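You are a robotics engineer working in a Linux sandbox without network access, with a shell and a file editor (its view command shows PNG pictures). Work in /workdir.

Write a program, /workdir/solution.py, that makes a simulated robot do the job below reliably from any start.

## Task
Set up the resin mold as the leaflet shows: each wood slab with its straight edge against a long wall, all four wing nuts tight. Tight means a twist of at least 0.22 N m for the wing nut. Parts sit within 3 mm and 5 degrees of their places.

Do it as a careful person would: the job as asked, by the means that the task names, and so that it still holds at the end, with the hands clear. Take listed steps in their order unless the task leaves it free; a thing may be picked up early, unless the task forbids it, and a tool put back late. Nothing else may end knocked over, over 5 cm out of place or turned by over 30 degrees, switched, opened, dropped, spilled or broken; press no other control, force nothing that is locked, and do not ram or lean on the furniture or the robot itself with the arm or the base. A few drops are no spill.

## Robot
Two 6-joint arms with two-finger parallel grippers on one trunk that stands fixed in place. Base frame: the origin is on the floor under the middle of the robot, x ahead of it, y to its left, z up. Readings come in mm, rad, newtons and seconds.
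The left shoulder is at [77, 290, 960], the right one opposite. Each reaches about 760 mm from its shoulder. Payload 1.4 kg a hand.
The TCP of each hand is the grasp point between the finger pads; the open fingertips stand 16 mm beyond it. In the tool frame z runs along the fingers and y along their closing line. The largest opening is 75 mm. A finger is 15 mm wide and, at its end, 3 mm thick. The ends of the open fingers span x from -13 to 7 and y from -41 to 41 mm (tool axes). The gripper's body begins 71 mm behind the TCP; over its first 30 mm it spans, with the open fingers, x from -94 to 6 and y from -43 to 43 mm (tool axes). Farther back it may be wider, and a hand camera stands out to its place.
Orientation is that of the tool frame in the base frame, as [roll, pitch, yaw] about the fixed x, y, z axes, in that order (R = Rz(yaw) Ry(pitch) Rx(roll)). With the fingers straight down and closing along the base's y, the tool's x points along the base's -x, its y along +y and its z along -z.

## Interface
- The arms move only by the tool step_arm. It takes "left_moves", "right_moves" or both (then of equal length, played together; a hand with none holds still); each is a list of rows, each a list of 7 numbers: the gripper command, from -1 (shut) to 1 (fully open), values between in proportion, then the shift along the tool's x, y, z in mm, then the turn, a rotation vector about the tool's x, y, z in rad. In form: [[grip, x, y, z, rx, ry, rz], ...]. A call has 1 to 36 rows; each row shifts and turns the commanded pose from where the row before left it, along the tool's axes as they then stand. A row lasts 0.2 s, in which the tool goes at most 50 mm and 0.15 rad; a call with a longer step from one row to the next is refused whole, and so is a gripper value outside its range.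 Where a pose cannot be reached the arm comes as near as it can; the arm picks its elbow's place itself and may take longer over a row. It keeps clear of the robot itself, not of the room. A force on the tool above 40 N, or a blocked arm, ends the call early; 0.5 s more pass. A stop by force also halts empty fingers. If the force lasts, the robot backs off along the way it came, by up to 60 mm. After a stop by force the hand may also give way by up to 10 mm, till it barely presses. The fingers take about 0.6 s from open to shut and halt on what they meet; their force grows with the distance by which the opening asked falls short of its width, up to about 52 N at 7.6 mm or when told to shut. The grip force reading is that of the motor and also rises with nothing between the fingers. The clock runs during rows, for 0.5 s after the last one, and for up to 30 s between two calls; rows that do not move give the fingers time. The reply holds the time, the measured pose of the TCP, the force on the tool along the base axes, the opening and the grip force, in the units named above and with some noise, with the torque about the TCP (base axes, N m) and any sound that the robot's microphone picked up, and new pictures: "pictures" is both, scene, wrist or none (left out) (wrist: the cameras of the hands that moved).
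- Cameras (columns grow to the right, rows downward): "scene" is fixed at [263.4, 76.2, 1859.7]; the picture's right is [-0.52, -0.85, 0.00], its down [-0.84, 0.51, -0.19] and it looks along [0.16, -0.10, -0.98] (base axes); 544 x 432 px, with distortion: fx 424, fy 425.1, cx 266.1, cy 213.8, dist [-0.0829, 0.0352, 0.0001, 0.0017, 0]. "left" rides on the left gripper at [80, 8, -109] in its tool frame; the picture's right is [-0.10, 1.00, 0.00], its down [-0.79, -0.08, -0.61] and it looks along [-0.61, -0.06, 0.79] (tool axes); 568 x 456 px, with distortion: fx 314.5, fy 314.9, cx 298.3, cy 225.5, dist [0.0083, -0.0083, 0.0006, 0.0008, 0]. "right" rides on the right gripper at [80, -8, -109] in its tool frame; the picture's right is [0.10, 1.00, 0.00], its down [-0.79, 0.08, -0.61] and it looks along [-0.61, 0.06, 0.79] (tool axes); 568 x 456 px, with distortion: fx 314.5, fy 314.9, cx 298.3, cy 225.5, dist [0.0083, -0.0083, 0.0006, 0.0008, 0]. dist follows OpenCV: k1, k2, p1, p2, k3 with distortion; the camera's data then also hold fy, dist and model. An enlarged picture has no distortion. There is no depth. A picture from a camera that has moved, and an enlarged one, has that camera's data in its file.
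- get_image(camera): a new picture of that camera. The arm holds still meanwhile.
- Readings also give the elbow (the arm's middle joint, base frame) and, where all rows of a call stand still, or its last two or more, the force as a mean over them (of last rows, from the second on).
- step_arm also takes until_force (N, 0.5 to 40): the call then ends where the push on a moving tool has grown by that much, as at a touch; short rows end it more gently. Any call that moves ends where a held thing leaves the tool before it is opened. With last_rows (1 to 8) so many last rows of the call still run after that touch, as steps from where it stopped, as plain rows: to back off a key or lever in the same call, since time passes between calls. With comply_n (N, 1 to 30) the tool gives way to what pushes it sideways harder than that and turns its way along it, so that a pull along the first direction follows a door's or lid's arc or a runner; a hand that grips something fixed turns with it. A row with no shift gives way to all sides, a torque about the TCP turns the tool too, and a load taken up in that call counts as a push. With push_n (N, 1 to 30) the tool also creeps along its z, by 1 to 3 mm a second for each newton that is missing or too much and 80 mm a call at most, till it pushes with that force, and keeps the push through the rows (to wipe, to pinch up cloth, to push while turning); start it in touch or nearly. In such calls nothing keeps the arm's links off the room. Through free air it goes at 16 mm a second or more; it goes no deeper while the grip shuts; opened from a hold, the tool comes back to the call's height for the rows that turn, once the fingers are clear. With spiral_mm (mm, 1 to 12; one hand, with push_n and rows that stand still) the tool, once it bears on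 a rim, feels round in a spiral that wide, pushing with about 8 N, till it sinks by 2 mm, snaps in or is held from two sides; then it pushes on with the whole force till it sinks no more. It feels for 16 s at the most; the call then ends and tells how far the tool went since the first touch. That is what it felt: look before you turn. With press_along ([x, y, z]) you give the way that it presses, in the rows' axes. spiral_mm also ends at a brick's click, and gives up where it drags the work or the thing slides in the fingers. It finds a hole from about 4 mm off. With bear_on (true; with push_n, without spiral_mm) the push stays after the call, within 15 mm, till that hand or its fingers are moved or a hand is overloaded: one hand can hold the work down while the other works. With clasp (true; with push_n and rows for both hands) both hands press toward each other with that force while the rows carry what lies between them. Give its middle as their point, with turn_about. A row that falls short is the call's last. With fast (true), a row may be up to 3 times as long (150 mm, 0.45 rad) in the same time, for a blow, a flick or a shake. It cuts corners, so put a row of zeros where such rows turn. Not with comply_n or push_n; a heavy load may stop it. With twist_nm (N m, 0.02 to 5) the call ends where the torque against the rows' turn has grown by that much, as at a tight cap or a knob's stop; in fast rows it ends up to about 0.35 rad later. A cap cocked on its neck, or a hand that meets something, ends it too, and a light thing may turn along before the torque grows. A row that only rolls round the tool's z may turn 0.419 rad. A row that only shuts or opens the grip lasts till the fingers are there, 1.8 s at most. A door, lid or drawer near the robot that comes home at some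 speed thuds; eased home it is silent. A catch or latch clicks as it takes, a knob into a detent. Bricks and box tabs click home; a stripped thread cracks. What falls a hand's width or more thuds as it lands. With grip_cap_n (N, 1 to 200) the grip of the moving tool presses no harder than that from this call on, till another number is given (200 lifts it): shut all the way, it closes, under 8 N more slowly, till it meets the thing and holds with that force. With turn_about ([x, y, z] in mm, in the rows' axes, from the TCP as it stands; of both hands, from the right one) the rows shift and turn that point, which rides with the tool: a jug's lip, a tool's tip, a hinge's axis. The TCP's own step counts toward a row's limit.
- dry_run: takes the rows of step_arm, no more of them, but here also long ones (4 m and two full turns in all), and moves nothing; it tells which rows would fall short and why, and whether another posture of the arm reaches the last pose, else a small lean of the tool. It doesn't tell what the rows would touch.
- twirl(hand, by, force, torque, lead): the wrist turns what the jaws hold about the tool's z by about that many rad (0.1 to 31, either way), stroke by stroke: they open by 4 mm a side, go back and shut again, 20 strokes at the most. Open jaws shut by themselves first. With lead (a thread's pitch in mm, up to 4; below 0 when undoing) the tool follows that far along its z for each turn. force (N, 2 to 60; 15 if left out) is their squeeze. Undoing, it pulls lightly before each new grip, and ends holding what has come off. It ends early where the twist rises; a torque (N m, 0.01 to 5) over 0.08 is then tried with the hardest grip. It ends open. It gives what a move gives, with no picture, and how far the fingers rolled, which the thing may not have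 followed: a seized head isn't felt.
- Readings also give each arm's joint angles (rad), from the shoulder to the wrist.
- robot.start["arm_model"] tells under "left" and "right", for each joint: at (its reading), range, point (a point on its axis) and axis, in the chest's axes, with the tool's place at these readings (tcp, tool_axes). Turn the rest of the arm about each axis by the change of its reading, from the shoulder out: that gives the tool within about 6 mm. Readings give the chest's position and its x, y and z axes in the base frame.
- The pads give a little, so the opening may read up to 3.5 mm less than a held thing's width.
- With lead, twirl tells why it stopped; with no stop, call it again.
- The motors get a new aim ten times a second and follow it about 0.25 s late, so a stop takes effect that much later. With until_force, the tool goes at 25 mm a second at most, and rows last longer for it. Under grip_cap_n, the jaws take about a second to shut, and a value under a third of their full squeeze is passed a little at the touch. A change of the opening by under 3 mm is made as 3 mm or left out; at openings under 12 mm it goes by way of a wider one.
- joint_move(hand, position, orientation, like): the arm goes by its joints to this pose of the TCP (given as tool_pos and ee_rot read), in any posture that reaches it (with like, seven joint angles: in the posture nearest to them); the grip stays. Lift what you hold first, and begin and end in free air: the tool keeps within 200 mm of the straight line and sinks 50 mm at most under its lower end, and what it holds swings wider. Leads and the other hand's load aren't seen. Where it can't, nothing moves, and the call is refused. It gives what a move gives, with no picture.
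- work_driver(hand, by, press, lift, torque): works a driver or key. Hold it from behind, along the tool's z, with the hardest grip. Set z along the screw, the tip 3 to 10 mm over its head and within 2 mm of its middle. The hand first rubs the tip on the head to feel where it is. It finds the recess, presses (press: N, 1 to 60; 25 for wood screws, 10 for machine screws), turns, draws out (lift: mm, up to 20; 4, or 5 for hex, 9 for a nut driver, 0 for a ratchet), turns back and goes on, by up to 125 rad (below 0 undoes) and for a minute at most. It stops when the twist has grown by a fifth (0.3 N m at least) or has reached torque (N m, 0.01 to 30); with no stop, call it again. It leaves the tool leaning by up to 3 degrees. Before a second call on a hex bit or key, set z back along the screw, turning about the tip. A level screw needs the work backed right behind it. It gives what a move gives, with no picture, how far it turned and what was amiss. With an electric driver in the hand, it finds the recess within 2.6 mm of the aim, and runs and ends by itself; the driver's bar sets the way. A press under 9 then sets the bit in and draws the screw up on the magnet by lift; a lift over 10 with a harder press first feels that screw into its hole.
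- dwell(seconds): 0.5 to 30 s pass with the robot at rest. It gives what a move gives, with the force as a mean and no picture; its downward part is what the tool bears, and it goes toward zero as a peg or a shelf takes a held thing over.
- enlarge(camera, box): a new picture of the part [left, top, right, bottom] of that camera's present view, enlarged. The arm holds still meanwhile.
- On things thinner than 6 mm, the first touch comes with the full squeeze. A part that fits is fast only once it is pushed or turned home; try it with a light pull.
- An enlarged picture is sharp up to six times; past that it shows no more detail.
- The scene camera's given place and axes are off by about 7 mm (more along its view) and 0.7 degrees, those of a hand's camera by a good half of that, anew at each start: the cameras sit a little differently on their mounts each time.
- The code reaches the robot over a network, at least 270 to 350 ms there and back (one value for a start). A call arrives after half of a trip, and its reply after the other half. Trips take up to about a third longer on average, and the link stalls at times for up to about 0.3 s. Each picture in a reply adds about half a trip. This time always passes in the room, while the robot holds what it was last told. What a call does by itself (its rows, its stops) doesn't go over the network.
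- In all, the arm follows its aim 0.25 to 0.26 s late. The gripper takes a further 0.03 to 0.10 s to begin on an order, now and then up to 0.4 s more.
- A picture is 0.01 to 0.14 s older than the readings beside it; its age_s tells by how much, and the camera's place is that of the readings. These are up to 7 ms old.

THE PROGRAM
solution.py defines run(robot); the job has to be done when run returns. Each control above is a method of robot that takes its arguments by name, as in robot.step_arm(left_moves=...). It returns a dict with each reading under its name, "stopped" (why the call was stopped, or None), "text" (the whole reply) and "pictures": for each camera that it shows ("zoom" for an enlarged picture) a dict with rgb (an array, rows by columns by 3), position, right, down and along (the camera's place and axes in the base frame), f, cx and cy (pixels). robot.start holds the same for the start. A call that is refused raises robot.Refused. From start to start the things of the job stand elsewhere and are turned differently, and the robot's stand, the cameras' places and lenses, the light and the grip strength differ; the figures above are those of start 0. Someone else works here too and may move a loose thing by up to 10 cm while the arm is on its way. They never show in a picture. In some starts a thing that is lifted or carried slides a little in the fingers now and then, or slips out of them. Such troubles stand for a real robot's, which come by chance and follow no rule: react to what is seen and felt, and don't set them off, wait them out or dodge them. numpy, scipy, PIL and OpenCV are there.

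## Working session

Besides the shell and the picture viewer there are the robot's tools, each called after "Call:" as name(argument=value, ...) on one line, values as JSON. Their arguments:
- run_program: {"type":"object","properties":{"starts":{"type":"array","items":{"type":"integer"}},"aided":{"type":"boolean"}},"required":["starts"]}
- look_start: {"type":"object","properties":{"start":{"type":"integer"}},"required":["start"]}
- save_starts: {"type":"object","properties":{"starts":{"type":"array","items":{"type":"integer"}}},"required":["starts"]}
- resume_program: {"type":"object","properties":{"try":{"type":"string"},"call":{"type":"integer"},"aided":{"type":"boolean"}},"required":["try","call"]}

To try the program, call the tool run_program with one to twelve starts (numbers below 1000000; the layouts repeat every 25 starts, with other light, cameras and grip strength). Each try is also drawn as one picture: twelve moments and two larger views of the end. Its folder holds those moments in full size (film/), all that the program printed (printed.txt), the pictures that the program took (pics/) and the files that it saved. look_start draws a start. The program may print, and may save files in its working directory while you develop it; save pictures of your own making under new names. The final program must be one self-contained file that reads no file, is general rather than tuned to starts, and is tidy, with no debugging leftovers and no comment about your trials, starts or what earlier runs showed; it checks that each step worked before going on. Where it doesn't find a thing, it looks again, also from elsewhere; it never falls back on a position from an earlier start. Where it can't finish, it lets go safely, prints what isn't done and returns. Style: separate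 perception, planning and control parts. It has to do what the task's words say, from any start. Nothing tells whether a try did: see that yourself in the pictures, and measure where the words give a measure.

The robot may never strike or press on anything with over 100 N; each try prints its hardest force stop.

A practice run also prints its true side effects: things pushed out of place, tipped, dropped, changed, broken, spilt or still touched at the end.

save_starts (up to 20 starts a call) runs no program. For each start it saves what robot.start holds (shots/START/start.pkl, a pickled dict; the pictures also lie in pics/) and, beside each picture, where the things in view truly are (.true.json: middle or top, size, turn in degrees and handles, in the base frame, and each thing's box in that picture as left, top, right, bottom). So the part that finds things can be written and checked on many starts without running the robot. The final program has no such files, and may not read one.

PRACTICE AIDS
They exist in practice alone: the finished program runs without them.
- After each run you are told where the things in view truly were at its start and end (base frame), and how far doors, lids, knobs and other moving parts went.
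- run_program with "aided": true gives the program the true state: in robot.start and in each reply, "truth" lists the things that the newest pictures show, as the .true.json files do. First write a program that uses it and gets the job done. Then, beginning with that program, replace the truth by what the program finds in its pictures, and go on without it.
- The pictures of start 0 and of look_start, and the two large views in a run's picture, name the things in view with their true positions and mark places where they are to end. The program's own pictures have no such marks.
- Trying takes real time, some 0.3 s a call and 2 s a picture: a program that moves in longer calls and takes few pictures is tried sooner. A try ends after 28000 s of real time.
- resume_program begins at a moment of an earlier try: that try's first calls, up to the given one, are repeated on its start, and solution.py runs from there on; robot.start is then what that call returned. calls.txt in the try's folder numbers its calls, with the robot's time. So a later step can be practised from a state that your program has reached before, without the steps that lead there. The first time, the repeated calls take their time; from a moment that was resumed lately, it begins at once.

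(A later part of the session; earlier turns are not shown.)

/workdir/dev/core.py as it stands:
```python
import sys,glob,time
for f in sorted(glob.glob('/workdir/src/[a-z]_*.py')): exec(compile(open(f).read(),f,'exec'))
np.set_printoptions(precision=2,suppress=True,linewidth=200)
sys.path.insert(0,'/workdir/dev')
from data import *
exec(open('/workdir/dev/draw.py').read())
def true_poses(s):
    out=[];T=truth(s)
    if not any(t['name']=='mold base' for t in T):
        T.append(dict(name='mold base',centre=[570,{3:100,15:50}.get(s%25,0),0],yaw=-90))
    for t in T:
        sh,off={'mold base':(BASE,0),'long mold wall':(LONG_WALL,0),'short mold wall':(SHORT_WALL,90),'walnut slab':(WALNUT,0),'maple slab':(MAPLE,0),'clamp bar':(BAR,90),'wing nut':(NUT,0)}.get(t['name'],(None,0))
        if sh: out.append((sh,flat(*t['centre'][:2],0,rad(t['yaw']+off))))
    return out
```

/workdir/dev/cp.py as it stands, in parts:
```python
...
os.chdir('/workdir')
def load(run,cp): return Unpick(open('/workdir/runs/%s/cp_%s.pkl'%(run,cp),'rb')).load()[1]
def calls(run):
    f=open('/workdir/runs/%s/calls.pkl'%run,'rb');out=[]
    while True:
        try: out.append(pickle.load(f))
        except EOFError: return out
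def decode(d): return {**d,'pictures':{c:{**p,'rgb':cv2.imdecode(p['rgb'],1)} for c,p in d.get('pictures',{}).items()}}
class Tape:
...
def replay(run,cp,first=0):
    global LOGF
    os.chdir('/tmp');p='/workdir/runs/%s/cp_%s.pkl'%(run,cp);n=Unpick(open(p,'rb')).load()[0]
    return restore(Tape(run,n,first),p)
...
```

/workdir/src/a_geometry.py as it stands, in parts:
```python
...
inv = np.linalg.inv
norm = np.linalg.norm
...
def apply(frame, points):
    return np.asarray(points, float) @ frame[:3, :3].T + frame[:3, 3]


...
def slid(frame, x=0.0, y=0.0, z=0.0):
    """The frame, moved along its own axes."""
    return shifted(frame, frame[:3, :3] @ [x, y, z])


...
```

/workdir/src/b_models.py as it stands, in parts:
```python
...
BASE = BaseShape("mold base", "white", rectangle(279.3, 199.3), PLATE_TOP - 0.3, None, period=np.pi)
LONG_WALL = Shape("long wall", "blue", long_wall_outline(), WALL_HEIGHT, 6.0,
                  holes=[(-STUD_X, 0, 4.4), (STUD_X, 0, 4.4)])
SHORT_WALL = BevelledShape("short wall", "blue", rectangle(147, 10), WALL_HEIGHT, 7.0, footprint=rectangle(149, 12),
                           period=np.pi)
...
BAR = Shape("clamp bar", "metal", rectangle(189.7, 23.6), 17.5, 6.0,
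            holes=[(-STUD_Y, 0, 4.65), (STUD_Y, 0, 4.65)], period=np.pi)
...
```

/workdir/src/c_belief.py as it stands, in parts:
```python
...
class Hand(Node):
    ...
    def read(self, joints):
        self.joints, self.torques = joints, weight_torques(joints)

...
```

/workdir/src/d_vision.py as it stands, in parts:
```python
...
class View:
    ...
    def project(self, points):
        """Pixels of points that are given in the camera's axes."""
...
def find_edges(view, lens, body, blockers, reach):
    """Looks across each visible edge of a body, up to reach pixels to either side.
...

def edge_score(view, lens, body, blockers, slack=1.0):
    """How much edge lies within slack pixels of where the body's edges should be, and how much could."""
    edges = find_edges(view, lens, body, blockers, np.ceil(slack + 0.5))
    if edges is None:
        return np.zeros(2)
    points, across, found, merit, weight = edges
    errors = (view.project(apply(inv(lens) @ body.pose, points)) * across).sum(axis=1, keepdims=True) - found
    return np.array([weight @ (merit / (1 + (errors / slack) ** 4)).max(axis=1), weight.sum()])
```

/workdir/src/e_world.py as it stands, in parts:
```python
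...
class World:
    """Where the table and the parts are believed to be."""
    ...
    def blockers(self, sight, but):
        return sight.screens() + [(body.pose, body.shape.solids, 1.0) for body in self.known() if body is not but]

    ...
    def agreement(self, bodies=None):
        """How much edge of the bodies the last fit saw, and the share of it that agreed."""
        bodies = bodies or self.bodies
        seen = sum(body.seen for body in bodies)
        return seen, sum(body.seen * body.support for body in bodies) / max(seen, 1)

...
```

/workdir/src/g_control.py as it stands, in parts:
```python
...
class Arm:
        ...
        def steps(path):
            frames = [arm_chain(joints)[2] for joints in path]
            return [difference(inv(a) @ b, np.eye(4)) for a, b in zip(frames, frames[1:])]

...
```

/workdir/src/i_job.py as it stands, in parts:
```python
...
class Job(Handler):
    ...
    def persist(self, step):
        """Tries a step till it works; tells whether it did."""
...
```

```bash
cd /workdir && nproc; cat > dev/t70.py <<'E'
exec(open('/workdir/dev/cp.py').read())
np.set_printoptions(precision=3,suppress=True,linewidth=200)
C=calls('078_start297')
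for i in list(range(187,194))+list(range(201,208))+list(range(232,239)):
    n,k,d=C[i]
    rows=np.array(k.get('left_moves',[[0]*7]))
    print(i,len(rows),rows[:,1:].sum(0).round(3),np.array(d['left_joint angles']),d['left_tool_pos'],[l[:150] for l in d['text'].split('\n') if 'short' in l or 'clear' in l or 'near' in l or 'limit' in l])
print(C[190][2]['text'])
print([ (j['range']) for j in C[0][2]['arm_model']['left']['joints']] if 'joints' in C[0][2]['arm_model']['left'] else C[0][2]['arm_model']['left'])
E
python dev/t70.py; grep -n -A12 "^def bent" src/*.py; grep -n -A25 "^def strain" src/*.py; ls runs/078_start297/ov | head -3; ls runs/069_start272 runs/068_start262 | head -60 | tr '\n' ' '
```

```text
2
187 5 [ -2.205   3.308 -44.012  -0.02   -0.016  -0.001] [-0.269  0.976  0.     1.166  1.068  1.58  -0.695] [464.3, 442.2, 789.4] []
188 15 [ -31.151 -366.038  -47.438   -0.021    0.029   -0.454] [0.517 0.944 0.    0.99  1.283 1.56  0.538] [420.8, 67.4, 847.2] []
189 6 [ 0.085 -1.63  22.8   -0.001 -0.022  0.   ] [0.524 0.941 0.    1.065 1.197 1.566 0.548] [419.7, 65.4, 829.5] []
190 3 [ 1.529 -1.059  5.335  0.001  0.008  0.001] [0.524 0.934 0.    1.079 1.187 1.566 0.548] [419.3, 65.3, 829.3] []
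191 3 [ 0.84  -0.81   2.592 -0.     0.003  0.002] [0.524 0.934 0.    1.08  1.183 1.566 0.548] [419.4, 64.9, 828.6] []
192 3 [ 0.018  0.301  2.768 -0.007 -0.006  0.001] [0.524 0.934 0.    1.08  1.183 1.566 0.548] [419.3, 64.8, 828.5] []
193 13 [-2.838  2.137  9.729 -0.002 -0.009 -0.006] [0.525 0.942 0.    1.112 1.134 1.571 0.548] [420.4, 64.9, 816.2] []
201 5 [ -1.091  -0.673 -36.592   0.011  -0.014   0.   ] [0.529 0.909 0.    1.105 1.176 1.566 0.546] [416.0, 64.5, 832.9] []
202 3 [-0.274  2.294  0.615 -0.025  0.029 -0.013] [0.529 0.916 0.    1.044 1.234 1.573 0.552] [419.0, 64.0, 844.8] []
203 18 [-2.254 -1.467 15.63   0.026 -0.286 -0.013] [0.571 0.7   0.    1.475 0.806 1.696 0.592] [418.7, 65.7, 827.3] []
204 4 [-4.615  1.214  9.728 -0.008  0.002 -0.007] [0.567 0.703 0.    1.47  0.808 1.698 0.593] [420.0, 66.3, 827.0] []
205 3 [-2.942  0.633  2.932 -0.002 -0.01   0.002] [0.565 0.709 0.    1.464 0.813 1.698 0.593] [420.7, 67.2, 826.7] []
206 3 [-1.247  1.472  3.202 -0.003 -0.005  0.001] [0.565 0.709 0.    1.464 0.81  1.696 0.59 ] [420.9, 67.2, 826.2] []
207 13 [ 7.926  3.69  12.229 -0.012  0.012 -0.009] [0.564 0.717 0.    1.482 0.778 1.696 0.588] [422.2, 67.1, 818.9] []
232 7 [ -5.309   0.392 -74.162  -0.004  -0.041   0.004] [ 0.271  0.824  0.     1.309  1.054  1.569 -0.086] [445.1, 197.3, 821.6] []
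233 8 [   1.655 -135.805  -17.339   -0.026    0.01    -0.383] [0.529 0.901 0.    1.056 1.22  1.581 0.543] [421.1, 64.6, 848.2] []
234 5 [-1.65   1.358 25.594  0.007  0.018 -0.013] [0.522 0.935 0.    1.082 1.164 1.576 0.552] [423.6, 65.4, 825.5] []
235 3 [ 2.012  1.681  0.328 -0.004  0.01   0.011] [0.52  0.937 0.    1.082 1.164 1.576 0.545] [423.9, 66.3, 825.0] []
236 3 [ 1.951 -0.83  -1.766 -0.001  0.004 -0.003] [0.522 0.937 0.    1.087 1.161 1.578 0.545] [422.9, 66.0, 824.3] []
237 3 [-1.06  -3.597 -3.865  0.007 -0.008  0.001] [0.525 0.941 0.    1.065 1.187 1.578 0.546] [421.7, 65.2, 828.7] []
238 13 [-2.162  1.908 13.394  0.001 -0.006 -0.007] [0.522 0.939 0.    1.093 1.148 1.574 0.55 ] [423.9, 65.2, 822.4] []
clock: 507.1
left_tool_pos: [419.3, 65.3, 829.3]
left_ee_rot: [3.117, -0.051, -3.117]
left_wrist_force: [2.4, -1.9, 3.8]
left_ft_torque: [0.02, 0.28, 0.01]
left_grip_width: 23.4
left_finger_force: 59.2
left_joint angles: [0.524, 0.934, 0.0, 1.079, 1.187, 1.566, 0.548]
left_elbow: [260.7, 184.0, 1117.0]
right_tool_pos: [23.8, -503.7, 940.9]
right_ee_rot: [-3.137, 0.051, 1.389]
right_wrist_force: [0.5, -0.5, -0.2]
right_ft_torque: [0.01, 0.03, 0.0]
right_grip_width: 0.0
right_finger_force: 44.4
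right_joint angles: [-1.745, -0.115, 0.0, 2.082, 1.124, 1.576, 0.007]
right_elbow: [62.0, -290.0, 1222.0]
left joints allow a turn about the tool's z of: [2.618, -1.396]
chest position: [-0.0, 0.0, 960.0]
chest axes: [[1.0, 0.0, 0.0], [0.0, 1.0, 0.0], [0.0, 0.0, 1.0]]
{'at': [-0.53267, 0.09547, 0.0, 1.81497, 1.22941, 1.58179, -0.52709], 'range': [[-2.58309, 3.01942], [-1.53589, 2.05949], [0.0, 0.0], [0.03491, 3.05433], [-1.53589, 1.53589], [0.03491, 3.10669], [-2.05949, 2.05949]], 'point': [[60.0, 300.0, -40.9], [77.2, 310.1, 0.0], [77.2, 310.1, 0.0], [98.9, 322.9, 262.8], [315.1, 450.4, 237.7], [349.3, 470.5, 163.8], [315.1, 450.8, 128.4]], 'axis': [[0.0, 0.0, -1.0], [-0.5079, 0.8614, 0.0], [0.0, 0.0, 0.0], [-0.5079, 0.8614, 0.0], [-0.5079, 0.8614, 0.0], [0.8614, 0.5079, 0.0017], [0.0042, -0.0104, 0.9999]], 'slides': [False, False, False, False, False, False, False], 'tcp': [270.6, 452.0, -2.4], 'tool_axes': [[-1.0, -0.0057, 0.0041], [-0.0056, 0.9999, 0.0104], [-0.0042, 0.0104, -0.9999]]}
src/b_models.py:381:def bent(joints, least):
src/b_models.py-382-    """The joints with the elbow bent by at least so much; a straight arm is not under control."""
src/b_models.py-383-    return joints + max(0, least - joints[2]) * np.array([0, -0.49, 1, -0.51, 0, 0])
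src/b_models.py-384-
src/b_models.py-385-
src/b_models.py-386-def weight_torques(joints):
src/b_models.py-387-    """About what the arm's own weight puts on each joint, in N m."""
src/b_models.py-388-    points, axes, tool = arm_chain(joints)
src/b_models.py-389-    masses = [(points[1:3].mean(axis=0), 1.0, 1), (points[2:4].mean(axis=0), 0.8, 2), (points[4], 0.4, 3),
src/b_models.py-390-              (apply(tool, (-44, 0, -100)), 0.7, 5)]
src/b_models.py-391-    torques = np.zeros(6)
src/b_models.py-392-    for centre, kilograms, last_joint in masses:
src/b_models.py-393-        arms = centre - points[:last_joint + 1]
src/f_planning.py:16:def strain(hand, tool):
src/f_planning.py-17-    """How near the arm's limits the pose is: 0 is easy, infinite is beyond them."""
src/f_planning.py-18-    true_joints, stretch = hand.true_joints(tool)
src/f_planning.py-19-    joints = hand.readings(true_joints)
src/f_planning.py-20-    room = min(*(joints - JOINT_LIMITS[0]), *(JOINT_LIMITS[1] - joints), MOST_PITCH - true_joints[3])
src/f_planning.py-21-    if stretch > MOST_STRETCH or room < 0.05:
src/f_planning.py-22-        return np.inf
src/f_planning.py-23-    return max(0, (stretch - 470) / 30) ** 2 + max(0, (0.2 - room) / 0.12) ** 2
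src/f_planning.py-24-
src/f_planning.py-25-
src/f_planning.py-26-def drawn_in(hand, tool, radius=np.inf):
src/f_planning.py-27-    """The pose, moved toward the arm's foot till it is within the radius and within reach."""
src/f_planning.py-28-    way = (tool[:3, 3] - hand.foot[:3, 3]) * [1, 1, 0]
src/f_planning.py-29-    for distance in np.arange(min(radius, norm(way)), 180, -4):
src/f_planning.py-30-        nearer = shifted(tool, way * (distance / norm(way) - 1))
src/f_planning.py-31-        if strain(hand, nearer) < np.inf:
src/f_planning.py-32-            return nearer
src/f_planning.py-33-    return None
src/f_planning.py-34-
src/f_planning.py-35-
src/f_planning.py-36-def parking_pose(hand, eye):
src/f_planning.py-37-    """A folded pose, out to the arm's own side, that hides least of the work area from the eye."""
src/f_planning.py-38-    spots = np.array([(x, y, TABLE_HEIGHT) for x in range(300, 700, 40) for y in range(-500, 700, 40)], float)
src/f_planning.py-39-    rays = (spots - eye) / norm(spots - eye, axis=1, keepdims=True)
src/f_planning.py-40-    options = []
src/f_planning.py-41-    for azimuth, height in itertools.product(rad(np.arange(15, 101, 17)), (930, 1010)):
007.jpg
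008.jpg
009.jpg
runs/068_start262: calls.txt cp_00.pkl cp_01.pkl cp_02.pkl cp_03.pkl cp_04.pkl cp_05.pkl cp_06.pkl cp_07.pkl cp_08.pkl cp_09.pkl cp_10.pkl cp_11.pkl cp_12.pkl cp_13.pkl cp_14.pkl cp_15.pkl film.png log.txt ov printed.txt solution.py  runs/069_start272: calls.txt cp_00.pkl cp_01.pkl cp_02.pkl cp_03.pkl cp_04.pkl cp_05.pkl cp_06.pkl cp_07.pkl cp_08.pkl cp_09.pkl cp_10.pkl cp_11.pkl cp_12.pkl cp_13.pkl cp_14.pkl cp_15.pkl film.png log.txt ov printed.txt solution.py 
```

View /workdir/runs/078_start297/ov/008.jpg

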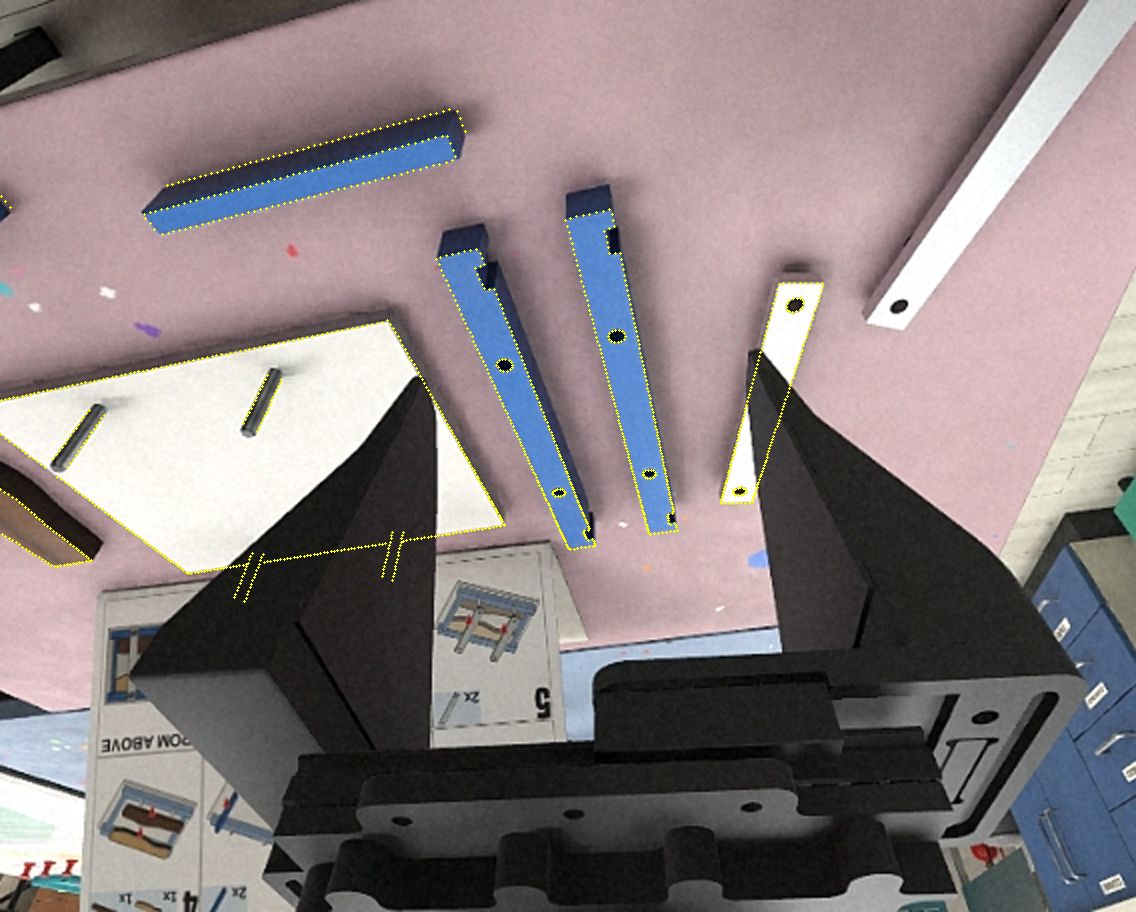

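```bash
cd /workdir && ls -la runs/*/calls.pkl | awk '{print $5,$9}'; grep -n -A3 "^def slid" src/a_geometry.py; grep -n -B1 -A3 "^def cheapest" src/*.py; ls runs/069_start272/ov | wc -l; ls -d runs/*/pics | wc -l
```

```text
7196059 runs/008_start1/calls.pkl
6903485 runs/008_start18/calls.pkl
6547047 runs/008_start2/calls.pkl
6089452 runs/008_start3/calls.pkl
7036294 runs/008_start4/calls.pkl
6136575 runs/008_start5/calls.pkl
6619291 runs/008_start6/calls.pkl
7374989 runs/008_start7/calls.pkl
3085628 runs/009_start0/calls.pkl
8386222 runs/010_start1/calls.pkl
13614134 runs/011_start1/calls.pkl
12187935 runs/011_start6/calls.pkl
5730267 runs/012_start6/calls.pkl
1800626 runs/013_start6/calls.pkl
7168498 runs/014_start2/calls.pkl
7355591 runs/014_start6/calls.pkl
23043199 runs/015_start2/calls.pkl
460184 runs/016_start6/calls.pkl
1114192 runs/018_start2/calls.pkl
6336868 runs/019_start2/calls.pkl
14416530 runs/020_start3/calls.pkl
17778719 runs/020_start8/calls.pkl
10644593 runs/021_start8/calls.pkl
9234152 runs/022_start1/calls.pkl
18796209 runs/022_start12/calls.pkl
6538022 runs/022_start14/calls.pkl
9104592 runs/022_start8/calls.pkl
32888920 runs/023_start37/calls.pkl
17290372 runs/023_start38/calls.pkl
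38110540 runs/024_start5/calls.pkl
6438211 runs/025_start13/calls.pkl
32112525 runs/027_start13/calls.pkl
27466022 runs/028_start5/calls.pkl
22806277 runs/029_start0/calls.pkl
17375169 runs/030_start3/calls.pkl
2075480 runs/032_start38/calls.pkl
24056539 runs/033_start102/calls.pkl
1484160 runs/033_start103/calls.pkl
706622 runs/037_start111/calls.pkl
11559053 runs/038_start111/calls.pkl
11684768 runs/039_start108/calls.pkl
34585617 runs/041_start135/calls.pkl
12833932 runs/042_start135/calls.pkl
6438288 runs/043_start131/calls.pkl
12858276 runs/044_start131/calls.pkl
5894816 runs/046_start131/calls.pkl
5583780 runs/050_start159/calls.pkl
19515551 runs/051_start159/calls.pkl
34341880 runs/052_start159/calls.pkl
37432023 runs/053_start159/calls.pkl
33737139 runs/055_start163/calls.pkl
33952299 runs/057_start159/calls.pkl
29909342 runs/057_start163/calls.pkl
33291128 runs/057_start168/calls.pkl
6787401 runs/059_start174/calls.pkl
17917143 runs/060_start174/calls.pkl
22749257 runs/061_start136/calls.pkl
21427177 runs/061_start138/calls.pkl
24958777 runs/061_start143/calls.pkl
31383311 runs/062_start141/calls.pkl
31659174 runs/062_start145/calls.pkl
23057908 runs/064_start117/calls.pkl
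36373578 runs/064_start128/calls.pkl
28892544 runs/064_start134/calls.pkl
21139245 runs/064_start179/calls.pkl
24173529 runs/066_start190/calls.pkl
9909993 runs/067_start190/calls.pkl
20809213 runs/070_start273/calls.pkl
3497009 runs/072_start272/calls.pkl
4522995 runs/073_start273/calls.pkl
3949156 runs/074_start274/calls.pkl
3771418 runs/075_start279/calls.pkl
4755978 runs/076_start281/calls.pkl
41789590 runs/078_start297/calls.pkl
88:def slid(frame, x=0.0, y=0.0, z=0.0):
89-    """The frame, moved along its own axes."""
90-    return shifted(frame, frame[:3, :3] @ [x, y, z])
91-
src/a_geometry.py-23-
src/a_geometry.py:24:def cheapest(options):
src/a_geometry.py-25-    """Of options (cost, choice), the cheapest choice whose cost is finite, or None."""
src/a_geometry.py-26-    cost, choice = min(options, key=lambda option: option[0], default=(np.inf, None))
src/a_geometry.py-27-    return choice if cost < np.inf else None
147
13
```

```bash
cd /workdir && cat > dev/t71.py <<'E'
exec(open('/workdir/dev/cp.py').read())
import sys,time
class Stop(BaseException): pass
upd=World.update
def log_look(*a): pass
def profile(W,sight,b):
    local,lens,bl,v=b.state,sight.camera.pose,W.blockers(sight,b),sight.views[0]
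    sh=np.arange(-60,61,2);sc=[]
    for s in sh:
        b.state=slid(local,s);sc.append(edge_score(v,lens,b,bl,1.5))
    b.state=local;sc=np.array(sc)
    return sh,sc
def spy(self,sight,doubts=None,wide=False):
    upd(self,sight,doubts,wide)
    for b in doubts or {}:
        if b.shape.length>100 and b.shape is not BASE and b.parent is not self.base and b.parent is not None:
            t=time.time();sh,sc=profile(self,sight,b);o=''
            for k in (.1,.3):
                s=sc@[1,-k];i=s.argmax();far=np.abs(sh)>4
                o+=' | best %3d gain %5.1f far %3d %5.1f'%(sh[i],s[i]-s[30],sh[far][s[far].argmax()],s[far].max()-s[30])
            print(run,REC.n,b.shape.name[:5],'U' if b.shape is b.shape.kind else 'L','held ' if isinstance(b.parent,Hand) else 'loose','seen %3.0f %.2f all %.2f sc %3.0f'%(b.seen,b.support,self.agreement()[1],sc[30,0]),o,'%.2fs'%(time.time()-t),flush=True)
World.update=spy
class T2(Tape):
    def __getattr__(s,name):
        def f(**k):
            s.i+=1
            if s.i>=len(s.c) or s.c[s.i][0]!=name or set(s.c[s.i][1])!=set(k) or s.c[s.i][1].get('pictures')!=k.get('pictures'): raise Stop()
            return decode(s.c[s.i][2])
        return f
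Tape=T2
for run in sys.argv[2:]:
    for cp in sys.argv[1].split(','):
        if not os.path.exists('/workdir/runs/%s/cp_%s.pkl'%(run,cp)) or not os.path.exists('/workdir/runs/%s/cp_00.pkl'%run): continue
        try:
            J=replay(run,cp);J.persist(list(J.steps())[int(cp)][1])
        except Stop: print(run,cp,'diverged',REC.n)
        except Exception as e: print(run,cp,'error',repr(e))
E
export OMP_NUM_THREADS=1 OPENBLAS_NUM_THREADS=1
(timeout 200 python dev/t71.py 09,01,02,03,04,05,07 078_start297 > /tmp/o1.txt 2>&1 &  timeout 200 python dev/t71.py 09,10,01,03 057_start168 057_start163 064_start128 > /tmp/o2.txt 2>&1; wait); cat /tmp/o1.txt /tmp/o2.txt | cut -c1-170
```

```text
078_start297 183 clamp U loose seen 242 0.80 all 0.83 sc 141  | best  22 gain  24.0 far  22  24.0 | best  22 gain  30.6 far  22  30.6 0.39s
078_start297 187 clamp U held  seen 163 0.85 all 0.86 sc  99  | best  24 gain  24.1 far  24  24.1 | best  24 gain  23.4 far  24  23.4 0.36s
078_start297 188 clamp U held  seen 165 0.84 all 0.94 sc  96  | best  24 gain  15.6 far  24  15.6 | best  24 gain  15.2 far  24  15.2 0.35s
078_start297 189 clamp U held  seen 165 0.83 all 0.95 sc 101  | best  24 gain  17.3 far  24  17.3 | best  24 gain  16.9 far  24  16.9 0.36s
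078_start297 190 clamp U held  seen 166 0.85 all 0.95 sc 102  | best  26 gain  15.6 far  26  15.6 | best  26 gain  15.4 far  26  15.4 0.37s
078_start297 191 clamp U held  seen 167 0.83 all 0.94 sc  99  | best  26 gain  17.3 far  26  17.3 | best  26 gain  17.2 far  26  17.2 0.36s
078_start297 192 clamp U held  seen 166 0.85 all 0.95 sc 101  | best  26 gain  14.8 far  26  14.8 | best  26 gain  14.6 far  26  14.6 0.36s
078_start297 202 clamp U held  seen 212 0.69 all 0.90 sc  94  | best   2 gain   2.1 far   6  -7.8 | best   2 gain   3.5 far   6  -2.6 0.38s
078_start297 203 clamp U held  seen 178 0.80 all 0.95 sc  91  | best   0 gain   0.0 far  18  -4.1 | best   2 gain   1.0 far  18   0.7 0.38s
078_start297 204 clamp U held  seen 179 0.79 all 0.94 sc  89  | best   0 gain   0.0 far  12  -3.4 | best  18 gain   1.1 far  18   1.1 0.37s
078_start297 205 clamp U held  seen 179 0.79 all 0.94 sc  88  | best   0 gain   0.0 far  18  -4.4 | best   4 gain   1.3 far  18   0.3 0.36s
078_start297 206 clamp U held  seen 180 0.84 all 0.95 sc  90  | best   0 gain   0.0 far   6  -4.8 | best   2 gain   0.9 far  18  -0.3 0.36s
078_start297 220 clamp U held  seen 193 0.73 all 0.91 sc 109  | best   2 gain   1.8 far  20 -10.7 | best   2 gain   1.7 far  20  -2.4 0.37s
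078_start297 225 clamp U loose seen 171 0.87 all 0.95 sc 122  | best  18 gain  20.7 far  18  20.7 | best  18 gain  21.6 far  18  21.6 0.38s
078_start297 226 clamp U loose seen 229 0.82 all 0.92 sc 156  | best  18 gain  23.8 far  18  23.8 | best  18 gain  28.3 far  18  28.3 0.40s
078_start297 232 clamp U held  seen 166 0.86 all 0.95 sc 106  | best  18 gain  19.2 far  18  19.2 | best  18 gain  19.4 far  18  19.4 0.34s
078_start297 233 clamp U held  seen 165 0.87 all 0.95 sc 100  | best  18 gain  12.6 far  18  12.6 | best  18 gain  12.0 far  18  12.0 0.34s
078_start297 234 clamp U held  seen 166 0.88 all 0.95 sc 101  | best  18 gain  14.0 far  18  14.0 | best  18 gain  13.2 far  18  13.2 0.35s
078_start297 235 clamp U held  seen 166 0.86 all 0.94 sc 100  | best  18 gain  14.4 far  18  14.4 | best  18 gain  13.8 far  18  13.8 0.29s
078_start297 236 clamp U held  seen 165 0.86 all 0.95 sc 100  | best  18 gain  14.7 far  18  14.7 | best  18 gain  14.1 far  18  14.1 0.30s
078_start297 237 clamp U held  seen 164 0.87 all 0.95 sc 100  | best  18 gain  13.5 far  18  13.5 | best  18 gain  13.0 far  18  13.0 0.30s
078_start297 247 clamp U held  seen 167 0.86 all 0.94 sc  91  | best  20 gain  14.6 far  20  14.6 | best  20 gain  14.6 far  20  14.6 0.30s
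078_start297 248 clamp U held  seen 166 0.84 all 0.94 sc  97  | best  18 gain  15.8 far  18  15.8 | best  18 gain  15.9 far  18  15.9 0.30s
078_start297 249 clamp U held  seen 164 0.88 all 0.95 sc  97  | best  18 gain  14.7 far  18  14.7 | best  18 gain  14.3 far  18  14.3 0.30s
078_start297 250 clamp U held  seen 165 0.86 all 0.95 sc  97  | best  18 gain  14.6 far  18  14.6 | best  18 gain  14.3 far  18  14.3 0.31s
078_start297 09 diverged 259
078_start297 19 long  U loose seen 245 0.98 all 0.96 sc 113  | best   0 gain   0.0 far -26 -25.2 | best   0 gain   0.0 far -26 -16.9 0.40s
078_start297 23 long  U held  seen 206 0.95 all 0.95 sc  56  | best   0 gain   0.0 far -46 -16.5 | best   0 gain   0.0 far -46  -9.2 0.38s
078_start297 24 long  U held  seen 208 0.88 all 0.89 sc  59  | best -56 gain  11.0 far -56  11.0 | best -56 gain  18.8 far -56  18.8 0.39s
078_start297 25 long  U held  seen 207 1.00 all 0.92 sc  76  | best   0 gain   0.0 far -58  -4.8 | best -58 gain   2.5 far -58   2.5 0.39s
078_start297 26 long  U held  seen 206 1.00 all 0.93 sc  71  | best   0 gain   0.0 far -60  -0.5 | best -60 gain   7.0 far -60   7.0 0.37s
078_start297 27 long  U held  seen 206 1.00 all 0.93 sc  71  | best   0 gain   0.0 far -60  -0.2 | best -60 gain   7.3 far -60   7.3 0.37s
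078_start297 38 short U loose seen 173 1.00 all 0.99 sc 143  | best   0 gain   0.0 far  -6  -7.3 | best   0 gain   0.0 far   6  -7.7 0.29s
078_start297 42 short U held  seen 121 1.00 all 0.99 sc  98  | best   4 gain   0.3 far   6  -1.5 | best   0 gain   0.0 far  12  -1.5 0.28s
078_start297 43 short U held  seen 121 1.00 all 0.98 sc  94  | best   6 gain   0.3 far   6   0.3 | best   6 gain   0.1 far   6   0.1 0.27s
078_start297 48 short U loose seen 182 1.00 all 0.98 sc 153  | best   0 gain   0.0 far   6  -8.4 | best   0 gain   0.0 far   6  -7.5 0.30s
078_start297 50 short U loose seen 184 0.95 all 0.97 sc 148  | best   0 gain   0.0 far  -8  -6.5 | best   0 gain   0.0 far -10  -5.1 0.29s
078_start297 54 short U held  seen 129 1.00 all 0.99 sc 104  | best   0 gain   0.0 far -18  -1.9 | best   0 gain   0.0 far -26  -2.2 0.29s
078_start297 55 short U held  seen 129 0.92 all 0.96 sc  67  | best -48 gain  28.8 far -48  28.8 | best -48 gain  28.5 far -48  28.5 0.28s
078_start297 60 short U loose seen 188 0.90 all 0.94 sc 104  | best   0 gain   0.0 far  -8  -6.8 | best   0 gain   0.0 far -26  -6.2 0.31s
078_start297 73 long  U loose seen 244 1.00 all 0.97 sc 125  | best   0 gain   0.0 far -22 -29.0 | best   0 gain   0.0 far -22 -20.0 0.39s
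078_start297 78 long  U held  seen 210 0.97 all 0.96 sc  59  | best   0 gain   0.0 far -32 -18.4 | best   0 gain   0.0 far -32 -10.0 0.38s
078_start297 79 long  U held  seen 210 0.99 all 0.99 sc  96  | best   0 gain   0.0 far -28 -25.1 | best   0 gain   0.0 far -32 -16.8 0.38s
078_start297 84 long  U loose seen 246 0.89 all 0.96 sc 166  | best   0 gain   0.0 far  -8 -47.9 | best   0 gain   0.0 far -20 -39.4 0.38s
078_start297 85 long  U loose seen 247 1.00 all 0.97 sc 175  | best   0 gain   0.0 far  -6 -28.1 | best   0 gain   0.0 far  -6 -26.4 0.39s
078_start297 89 long  U held  seen 155 1.00 all 1.00 sc  39  | best -40 gain   4.5 far -40   4.5 | best -40 gain   1.0 far -40   1.0 0.33s
078_start297 90 long  U held  seen 154 1.00 all 0.96 sc  91  | best -40 gain   3.7 far -40   3.7 | best -16 gain   1.8 far -16   1.8 0.33s
078_start297 91 long  U held  seen 153 1.00 all 1.00 sc  88  | best  -2 gain   8.8 far -26   6.1 | best  -2 gain   8.3 far -26   4.9 0.31s
078_start297 92 long  U held  seen 154 1.00 all 1.00 sc  86  | best -38 gain   5.4 far -38   5.4 | best -26 gain   3.5 far -26   3.5 0.32s
078_start297 93 long  U held  seen 154 1.00 all 1.00 sc  91  | best -30 gain   1.6 far -30   1.6 | best -30 gain   0.1 far -30   0.1 0.33s
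078_start297 94 long  U held  seen 154 1.00 all 1.00 sc  95  | best -40 gain   1.8 far -40   1.8 | best   0 gain   0.0 far -16  -0.6 0.32s
078_start297 104 short U loose seen 173 0.97 all 0.96 sc 136  | best   0 gain   0.0 far  -6  -8.0 | best   0 gain   0.0 far   6  -7.6 0.27s
078_start297 109 short U held  seen 121 1.00 all 0.96 sc  99  | best   6 gain   1.7 far   6   1.7 | best   6 gain   1.4 far   6   1.4 0.25s
078_start297 110 short U held  seen 121 0.99 all 0.99 sc  90  | best   0 gain   0.0 far   6  -1.3 | best   0 gain   0.0 far  10  -1.2 0.25s
078_start297 111 short U held  seen 120 1.00 all 0.99 sc  91  | best   0 gain   0.0 far   6  -0.6 | best   0 gain   0.0 far   6  -0.9 0.24s
078_start297 118 short U loose seen 181 0.92 all 0.96 sc 117  | best   0 gain   0.0 far -10  -4.9 | best   0 gain   0.0 far -10  -3.9 0.27s
078_start297 122 short U held  seen 128 1.00 all 0.98 sc  90  | best  -2 gain  14.6 far -50  12.4 | best  -2 gain  13.8 far  -6  11.9 0.25s
078_start297 123 short U held  seen 128 1.00 all 0.96 sc 101  | best  -2 gain   8.9 far -40   8.5 | best -46 gain   8.6 far -46   8.6 0.26s
078_start297 124 short U held  seen 128 0.98 all 0.97 sc  70  | best -48 gain  34.6 far -48  34.6 | best -48 gain  34.4 far -48  34.4 0.26s
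078_start297 125 short U held  seen 128 0.99 all 0.97 sc  78  | best  -2 gain  25.5 far -60  25.1 | best -54 gain  24.9 far -54  24.9 0.24s
078_start297 126 short U held  seen 128 1.00 all 0.97 sc  80  | best -52 gain  26.9 far -52  26.9 | best -52 gain  27.0 far -52  27.0 0.26s
078_start297 134 walnu U loose seen 194 1.00 all 0.95 sc 106  | best   0 gain   0.0 far   6 -31.6 | best   0 gain   0.0 far   6 -32.1 0.31s
078_start297 139 walnu U held  seen 197 1.00 all 0.92 sc  62  | best   2 gain   0.8 far   6 -17.0 | best   2 gain   0.8 far   6 -17.9 0.32s
078_start297 140 walnu U held  seen 196 0.99 all 0.96 sc  60  | best   0 gain   0.0 far   6 -20.0 | best   0 gain   0.0 far   6 -21.0 0.32s
078_start297 145 walnu U loose seen 207 1.00 all 0.97 sc  82  | best   0 gain   0.0 far   6 -19.2 | best   0 gain   0.0 far   6 -19.8 0.31s
078_start297 146 walnu U loose seen 232 0.99 all 0.92 sc 122  | best   0 gain   0.0 far  -6 -24.5 | best   0 gain   0.0 far  -6 -25.3 0.34s
078_start297 150 walnu U held  seen 197 1.00 all 0.94 sc  72  | best   0 gain   0.0 far   6 -22.2 | best   0 gain   0.0 far   6 -23.1 0.33s
078_start297 151 walnu U held  seen 198 0.99 all 0.95 sc  59  | best   0 gain   0.0 far  -6 -17.6 | best   0 gain   0.0 far -60 -17.9 0.40s
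078_start297 152 walnu U held  seen 198 1.00 all 0.96 sc  58  | best   0 gain   0.0 far  -6 -18.5 | best   0 gain   0.0 far  14 -19.4 0.38s
078_start297 164 maple U loose seen 207 1.00 all 0.97 sc 148  | best   0 gain   0.0 far  -6 -34.3 | best   0 gain   0.0 far  -6 -33.9 0.40s
078_start297 168 maple U held  seen 210 1.00 all 0.98 sc 118  | best   0 gain   0.0 far  -6 -39.4 | best   0 gain   0.0 far  -6 -39.0 0.38s
078_start297 169 maple U held  seen 210 1.00 all 0.97 sc 106  | best   0 gain   0.0 far  -6 -34.4 | best   0 gain   0.0 far  -6 -34.0 0.33s
078_start297 170 maple U held  seen 210 1.00 all 0.97 sc 109  | best   0 gain   0.0 far  -6 -34.2 | best   0 gain   0.0 far  -6 -33.8 0.33s
064_start128 21 long  U loose seen 271 0.99 all 0.99 sc 129  | best   0 gain   0.0 far  -6 -34.1 | best   0 gain   0.0 far -12 -26.1 0.40s
064_start128 25 long  U held  seen 203 0.97 all 0.98 sc  57  | best   0 gain   0.0 far -22 -16.0 | best   0 gain   0.0 far -22 -10.9 0.38s
064_start128 60 long  U loose seen 271 0.99 all 0.98 sc 117  | best   0 gain   0.0 far -20 -31.5 | best   0 gain   0.0 far  30 -28.3 0.35s
064_start128 64 long  U held  seen 198 1.00 all 0.98 sc  40  | best   0 gain   0.0 far  42  -7.0 | best   0 gain   0.0 far  42  -0.8 0.30s
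064_start128 65 long  U held  seen 197 0.96 all 0.93 sc 117  | best   0 gain   0.0 far  -6 -35.1 | best   0 gain   0.0 far  40 -31.7 0.31s
064_start128 66 long  U held  seen 201 0.95 all 0.93 sc 121  | best   0 gain   0.0 far  -8 -33.4 | best   0 gain   0.0 far  46 -32.3 0.32s
064_start128 67 long  U held  seen 201 0.99 all 0.95 sc 119  | best   0 gain   0.0 far -10 -36.3 | best   0 gain   0.0 far  44 -33.1 0.32s
064_start128 74 long  U held  seen 202 0.96 all 0.91 sc 113  | best   0 gain   0.0 far -10 -32.6 | best   0 gain   0.0 far  42 -30.3 0.32s
064_start128 75 long  U held  seen 202 0.97 all 0.93 sc 119  | best   0 gain   0.0 far  -6 -35.4 | best   0 gain   0.0 far  42 -33.6 0.32s
064_start128 85 long  U held  seen 202 1.00 all 0.90 sc  40  | best   0 gain   0.0 far -60 -13.6 | best   0 gain   0.0 far -60  -3.4 0.31s
064_start128 90 long  U loose seen 258 1.00 all 0.92 sc 122  | best   0 gain   0.0 far -30 -28.9 | best   0 gain   0.0 far -22 -28.4 0.33s
064_start128 97 long  U loose seen 230 1.00 all 0.94 sc 128  | best   0 gain   0.0 far -54 -20.0 | best   0 gain   0.0 far -54 -11.9 0.37s
064_start128 103 long  U held  seen 193 0.98 all 0.94 sc  71  | best -60 gain  24.3 far -60  24.3 | best -60 gain  29.2 far -60  29.2 0.36s
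064_start128 104 long  U held  seen 194 1.00 all 0.97 sc  52  | best   0 gain   0.0 far   6 -17.1 | best   0 gain   0.0 far  60  -7.8 0.37s
064_start128 109 long  U loose seen 229 1.00 all 0.97 sc 137  | best   0 gain   0.0 far  -6 -43.0 | best   0 gain   0.0 far -36 -39.7 0.39s
064_start128 110 long  U loose seen 288 1.00 all 0.99 sc 109  | best   0 gain   0.0 far  56  -2.3 | best  56 gain  10.6 far  56  10.6 0.41s
064_start128 115 long  U held  seen 199 0.98 all 0.99 sc  39  | best   0 gain   0.0 far  60 -14.0 | best   0 gain   0.0 far  20  -6.3 0.36s
064_start128 116 long  U held  seen 199 0.96 all 0.93 sc  88  | best   0 gain   0.0 far  20 -15.5 | best   0 gain   0.0 far  20  -7.4 0.35s
064_start128 117 long  U held  seen 199 0.99 all 0.96 sc  87  | best   0 gain   0.0 far  20 -16.0 | best   0 gain   0.0 far  20  -7.8 0.36s
064_start128 170 short U loose seen 172 1.00 all 0.99 sc 131  | best   0 gain   0.0 far   8  -2.6 | best   0 gain   0.0 far   6  -3.8 0.31s
064_start128 174 short U held  seen 122 1.00 all 0.98 sc  86  | best  -2 gain   0.2 far  -8  -0.5 | best  -2 gain   0.3 far  -8   0.1 0.28s
064_start128 175 short U held  seen 122 1.00 all 0.99 sc  88  | best  -2 gain   0.0 far -10  -0.1 | best -10 gain   0.5 far -10   0.5 0.28s
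064_start128 176 short U held  seen 122 1.00 all 0.96 sc  89  | best   0 gain   0.0 far  -6  -1.0 | best   0 gain   0.0 far  -6  -0.6 0.29s
```

```bash
cd /workdir && python3 - <<'E'
p='src/d_vision.py';s=open(p).read()
old=s[s.index('def edge_score('):]
new='''def edge_score(view, lens, body, blockers, slack=1.0, crosswise=False):
    """How much edge lies within slack pixels of where the body's edges should be, and how much could.

    With crosswise, only those count that run across the body's length.
    """
    edges = find_edges(view, lens, body, blockers, np.ceil(slack + 0.5))
    if edges is None:
        return np.zeros(2)
    points, across, found, merit, weight = edges
    pixels, ahead = view.project(apply(inv(lens) @ body.pose, np.array([points, points + [1, 0, 0]])))
    if crosswise:
        weight = weight * (np.abs(((ahead - pixels) * across).sum(axis=1)) > 0.5 * norm(ahead - pixels, axis=1))
    errors = (pixels * across).sum(axis=1, keepdims=True) - found
    return np.array([weight @ (merit / (1 + (errors / slack) ** 4)).max(axis=1), weight.sum()])

'''
open(p,'w').write(s.replace(old,new))
p='dev/t71.py';s=open(p).read()
s=s.replace('edge_score(v,lens,b,bl,1.5)','edge_score(v,lens,b,bl,1.5,True)')
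a=s.index("            for k in (.1,.3):");b=s.index("            print(run")
s=s[:a]+"""            s=sc@[1,-.1];i=s.argmax();far=np.flatnonzero(np.abs(sh)>4);j=far[s[far].argmax()];z=29+s[29:32].argmax()
            o='now %4.1f/%4.1f far %3d %4.1f/%4.1f gain %5.1f'%(*sc[z],sh[j],*sc[j],s[j]-s[z])
"""+s[b:]
s=s.replace(" or not os.path.exists('/workdir/runs/%s/cp_00.pkl'%run)","")
s=s.replace("J=replay(run,cp);","first=int(open('/workdir/runs/%s/log.txt'%run).readline().split()[0]);J=replay(run,cp,first);")
s=s.replace(" and b.shape is not BASE"," and b.shape.kind in (BAR,LONG_WALL,SHORT_WALL)")
open(p,'w').write(s)
E
export OMP_NUM_THREADS=1 OPENBLAS_NUM_THREADS=1
(timeout 170 python dev/t71.py 09,10,01,02,03,04 078_start297 064_start128 064_start134 > /tmp/o1.txt 2>&1 &  timeout 170 python dev/t71.py 09,10,03,04 070_start273 066_start190 064_start179 064_start117 062_start141 062_start145 061_start143 061_start138 061_start136 060_start174 057_start168 057_start163 057_start159 055_start163 041_start135 > /tmp/o2.txt 2>&1; wait); cat /tmp/o1.txt /tmp/o2.txt | grep -c gain; grep -h clamp /tmp/o1.txt /tmp/o2.txt | cut -c1-130; echo; grep -h -E "long|short" /tmp/o1.txt /tmp/o2.txt | awk '$(NF-1)>0' | cut -c1-130; grep -h error /tmp/o?.txt
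```

```text
108
078_start297 183 clamp U loose seen 242 0.80 all 0.83 sc   1 now  0.7/36.2 far  22 17.8/26.0 gain  18.1 0.36s
078_start297 187 clamp U held  seen 163 0.85 all 0.86 sc   0 now  0.2/13.5 far  24 22.0/29.4 gain  20.2 0.34s
078_start297 188 clamp U held  seen 165 0.84 all 0.94 sc   0 now  0.1/13.5 far  24 15.5/29.3 gain  13.8 0.33s
078_start297 189 clamp U held  seen 165 0.83 all 0.95 sc   0 now  0.2/13.5 far  24 16.6/29.3 gain  14.8 0.32s
078_start297 190 clamp U held  seen 166 0.85 all 0.95 sc   0 now  0.4/15.0 far  26 15.0/29.5 gain  13.2 0.34s
078_start297 191 clamp U held  seen 167 0.83 all 0.94 sc   0 now  0.3/15.0 far  26 16.2/29.5 gain  14.5 0.37s
078_start297 192 clamp U held  seen 166 0.85 all 0.95 sc   0 now  0.4/15.0 far  26 14.6/29.5 gain  12.8 0.37s
078_start297 202 clamp U held  seen 212 0.69 all 0.90 sc  15 now 17.4/38.6 far   6  5.2/25.5 gain -11.0 0.36s
078_start297 203 clamp U held  seen 178 0.80 all 0.95 sc  15 now 14.9/38.6 far -32  9.1/72.9 gain  -9.1 0.38s
078_start297 204 clamp U held  seen 179 0.79 all 0.94 sc  14 now 14.1/38.7 far -30  9.2/73.4 gain  -8.3 0.38s
078_start297 205 clamp U held  seen 179 0.79 all 0.94 sc  15 now 14.8/38.7 far -32  9.3/72.9 gain  -8.9 0.35s
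078_start297 206 clamp U held  seen 180 0.84 all 0.95 sc  15 now 14.8/38.6 far -34  9.2/72.3 gain  -8.9 0.38s
078_start297 220 clamp U held  seen 193 0.73 all 0.91 sc  20 now 20.3/51.0 far  20  4.6/26.0 gain -13.3 0.35s
078_start297 225 clamp U loose seen 171 0.87 all 0.95 sc   3 now  3.3/23.1 far  18 21.4/25.0 gain  17.8 0.35s
078_start297 226 clamp U loose seen 229 0.82 all 0.92 sc   3 now  3.3/35.8 far  18 21.4/25.6 gain  19.1 0.37s
078_start297 232 clamp U held  seen 166 0.86 all 0.95 sc   4 now  4.4/21.2 far  18 21.0/27.7 gain  16.0 0.34s
078_start297 233 clamp U held  seen 165 0.87 all 0.95 sc   3 now  2.9/20.1 far  18 14.2/27.8 gain  10.5 0.34s
078_start297 234 clamp U held  seen 166 0.88 all 0.95 sc   3 now  2.9/20.1 far  18 15.2/28.6 gain  11.5 0.35s
078_start297 235 clamp U held  seen 166 0.86 all 0.94 sc   3 now  2.9/20.7 far  18 16.1/28.7 gain  12.4 0.33s
078_start297 236 clamp U held  seen 165 0.86 all 0.95 sc   3 now  3.0/21.2 far  18 16.4/28.7 gain  12.6 0.33s
078_start297 237 clamp U held  seen 164 0.87 all 0.95 sc   3 now  3.1/21.2 far  18 16.1/28.7 gain  12.3 0.34s
078_start297 247 clamp U held  seen 167 0.86 all 0.94 sc   2 now  3.8/22.3 far  20 15.0/28.7 gain  10.6 0.35s
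078_start297 248 clamp U held  seen 166 0.84 all 0.94 sc   3 now  3.1/21.1 far  18 17.3/28.4 gain  13.5 0.35s
078_start297 249 clamp U held  seen 164 0.88 all 0.95 sc   3 now  3.2/21.1 far  18 16.4/28.4 gain  12.5 0.35s
078_start297 250 clamp U held  seen 165 0.86 all 0.95 sc   3 now  3.2/21.1 far  18 16.7/28.5 gain  12.7 0.35s
```

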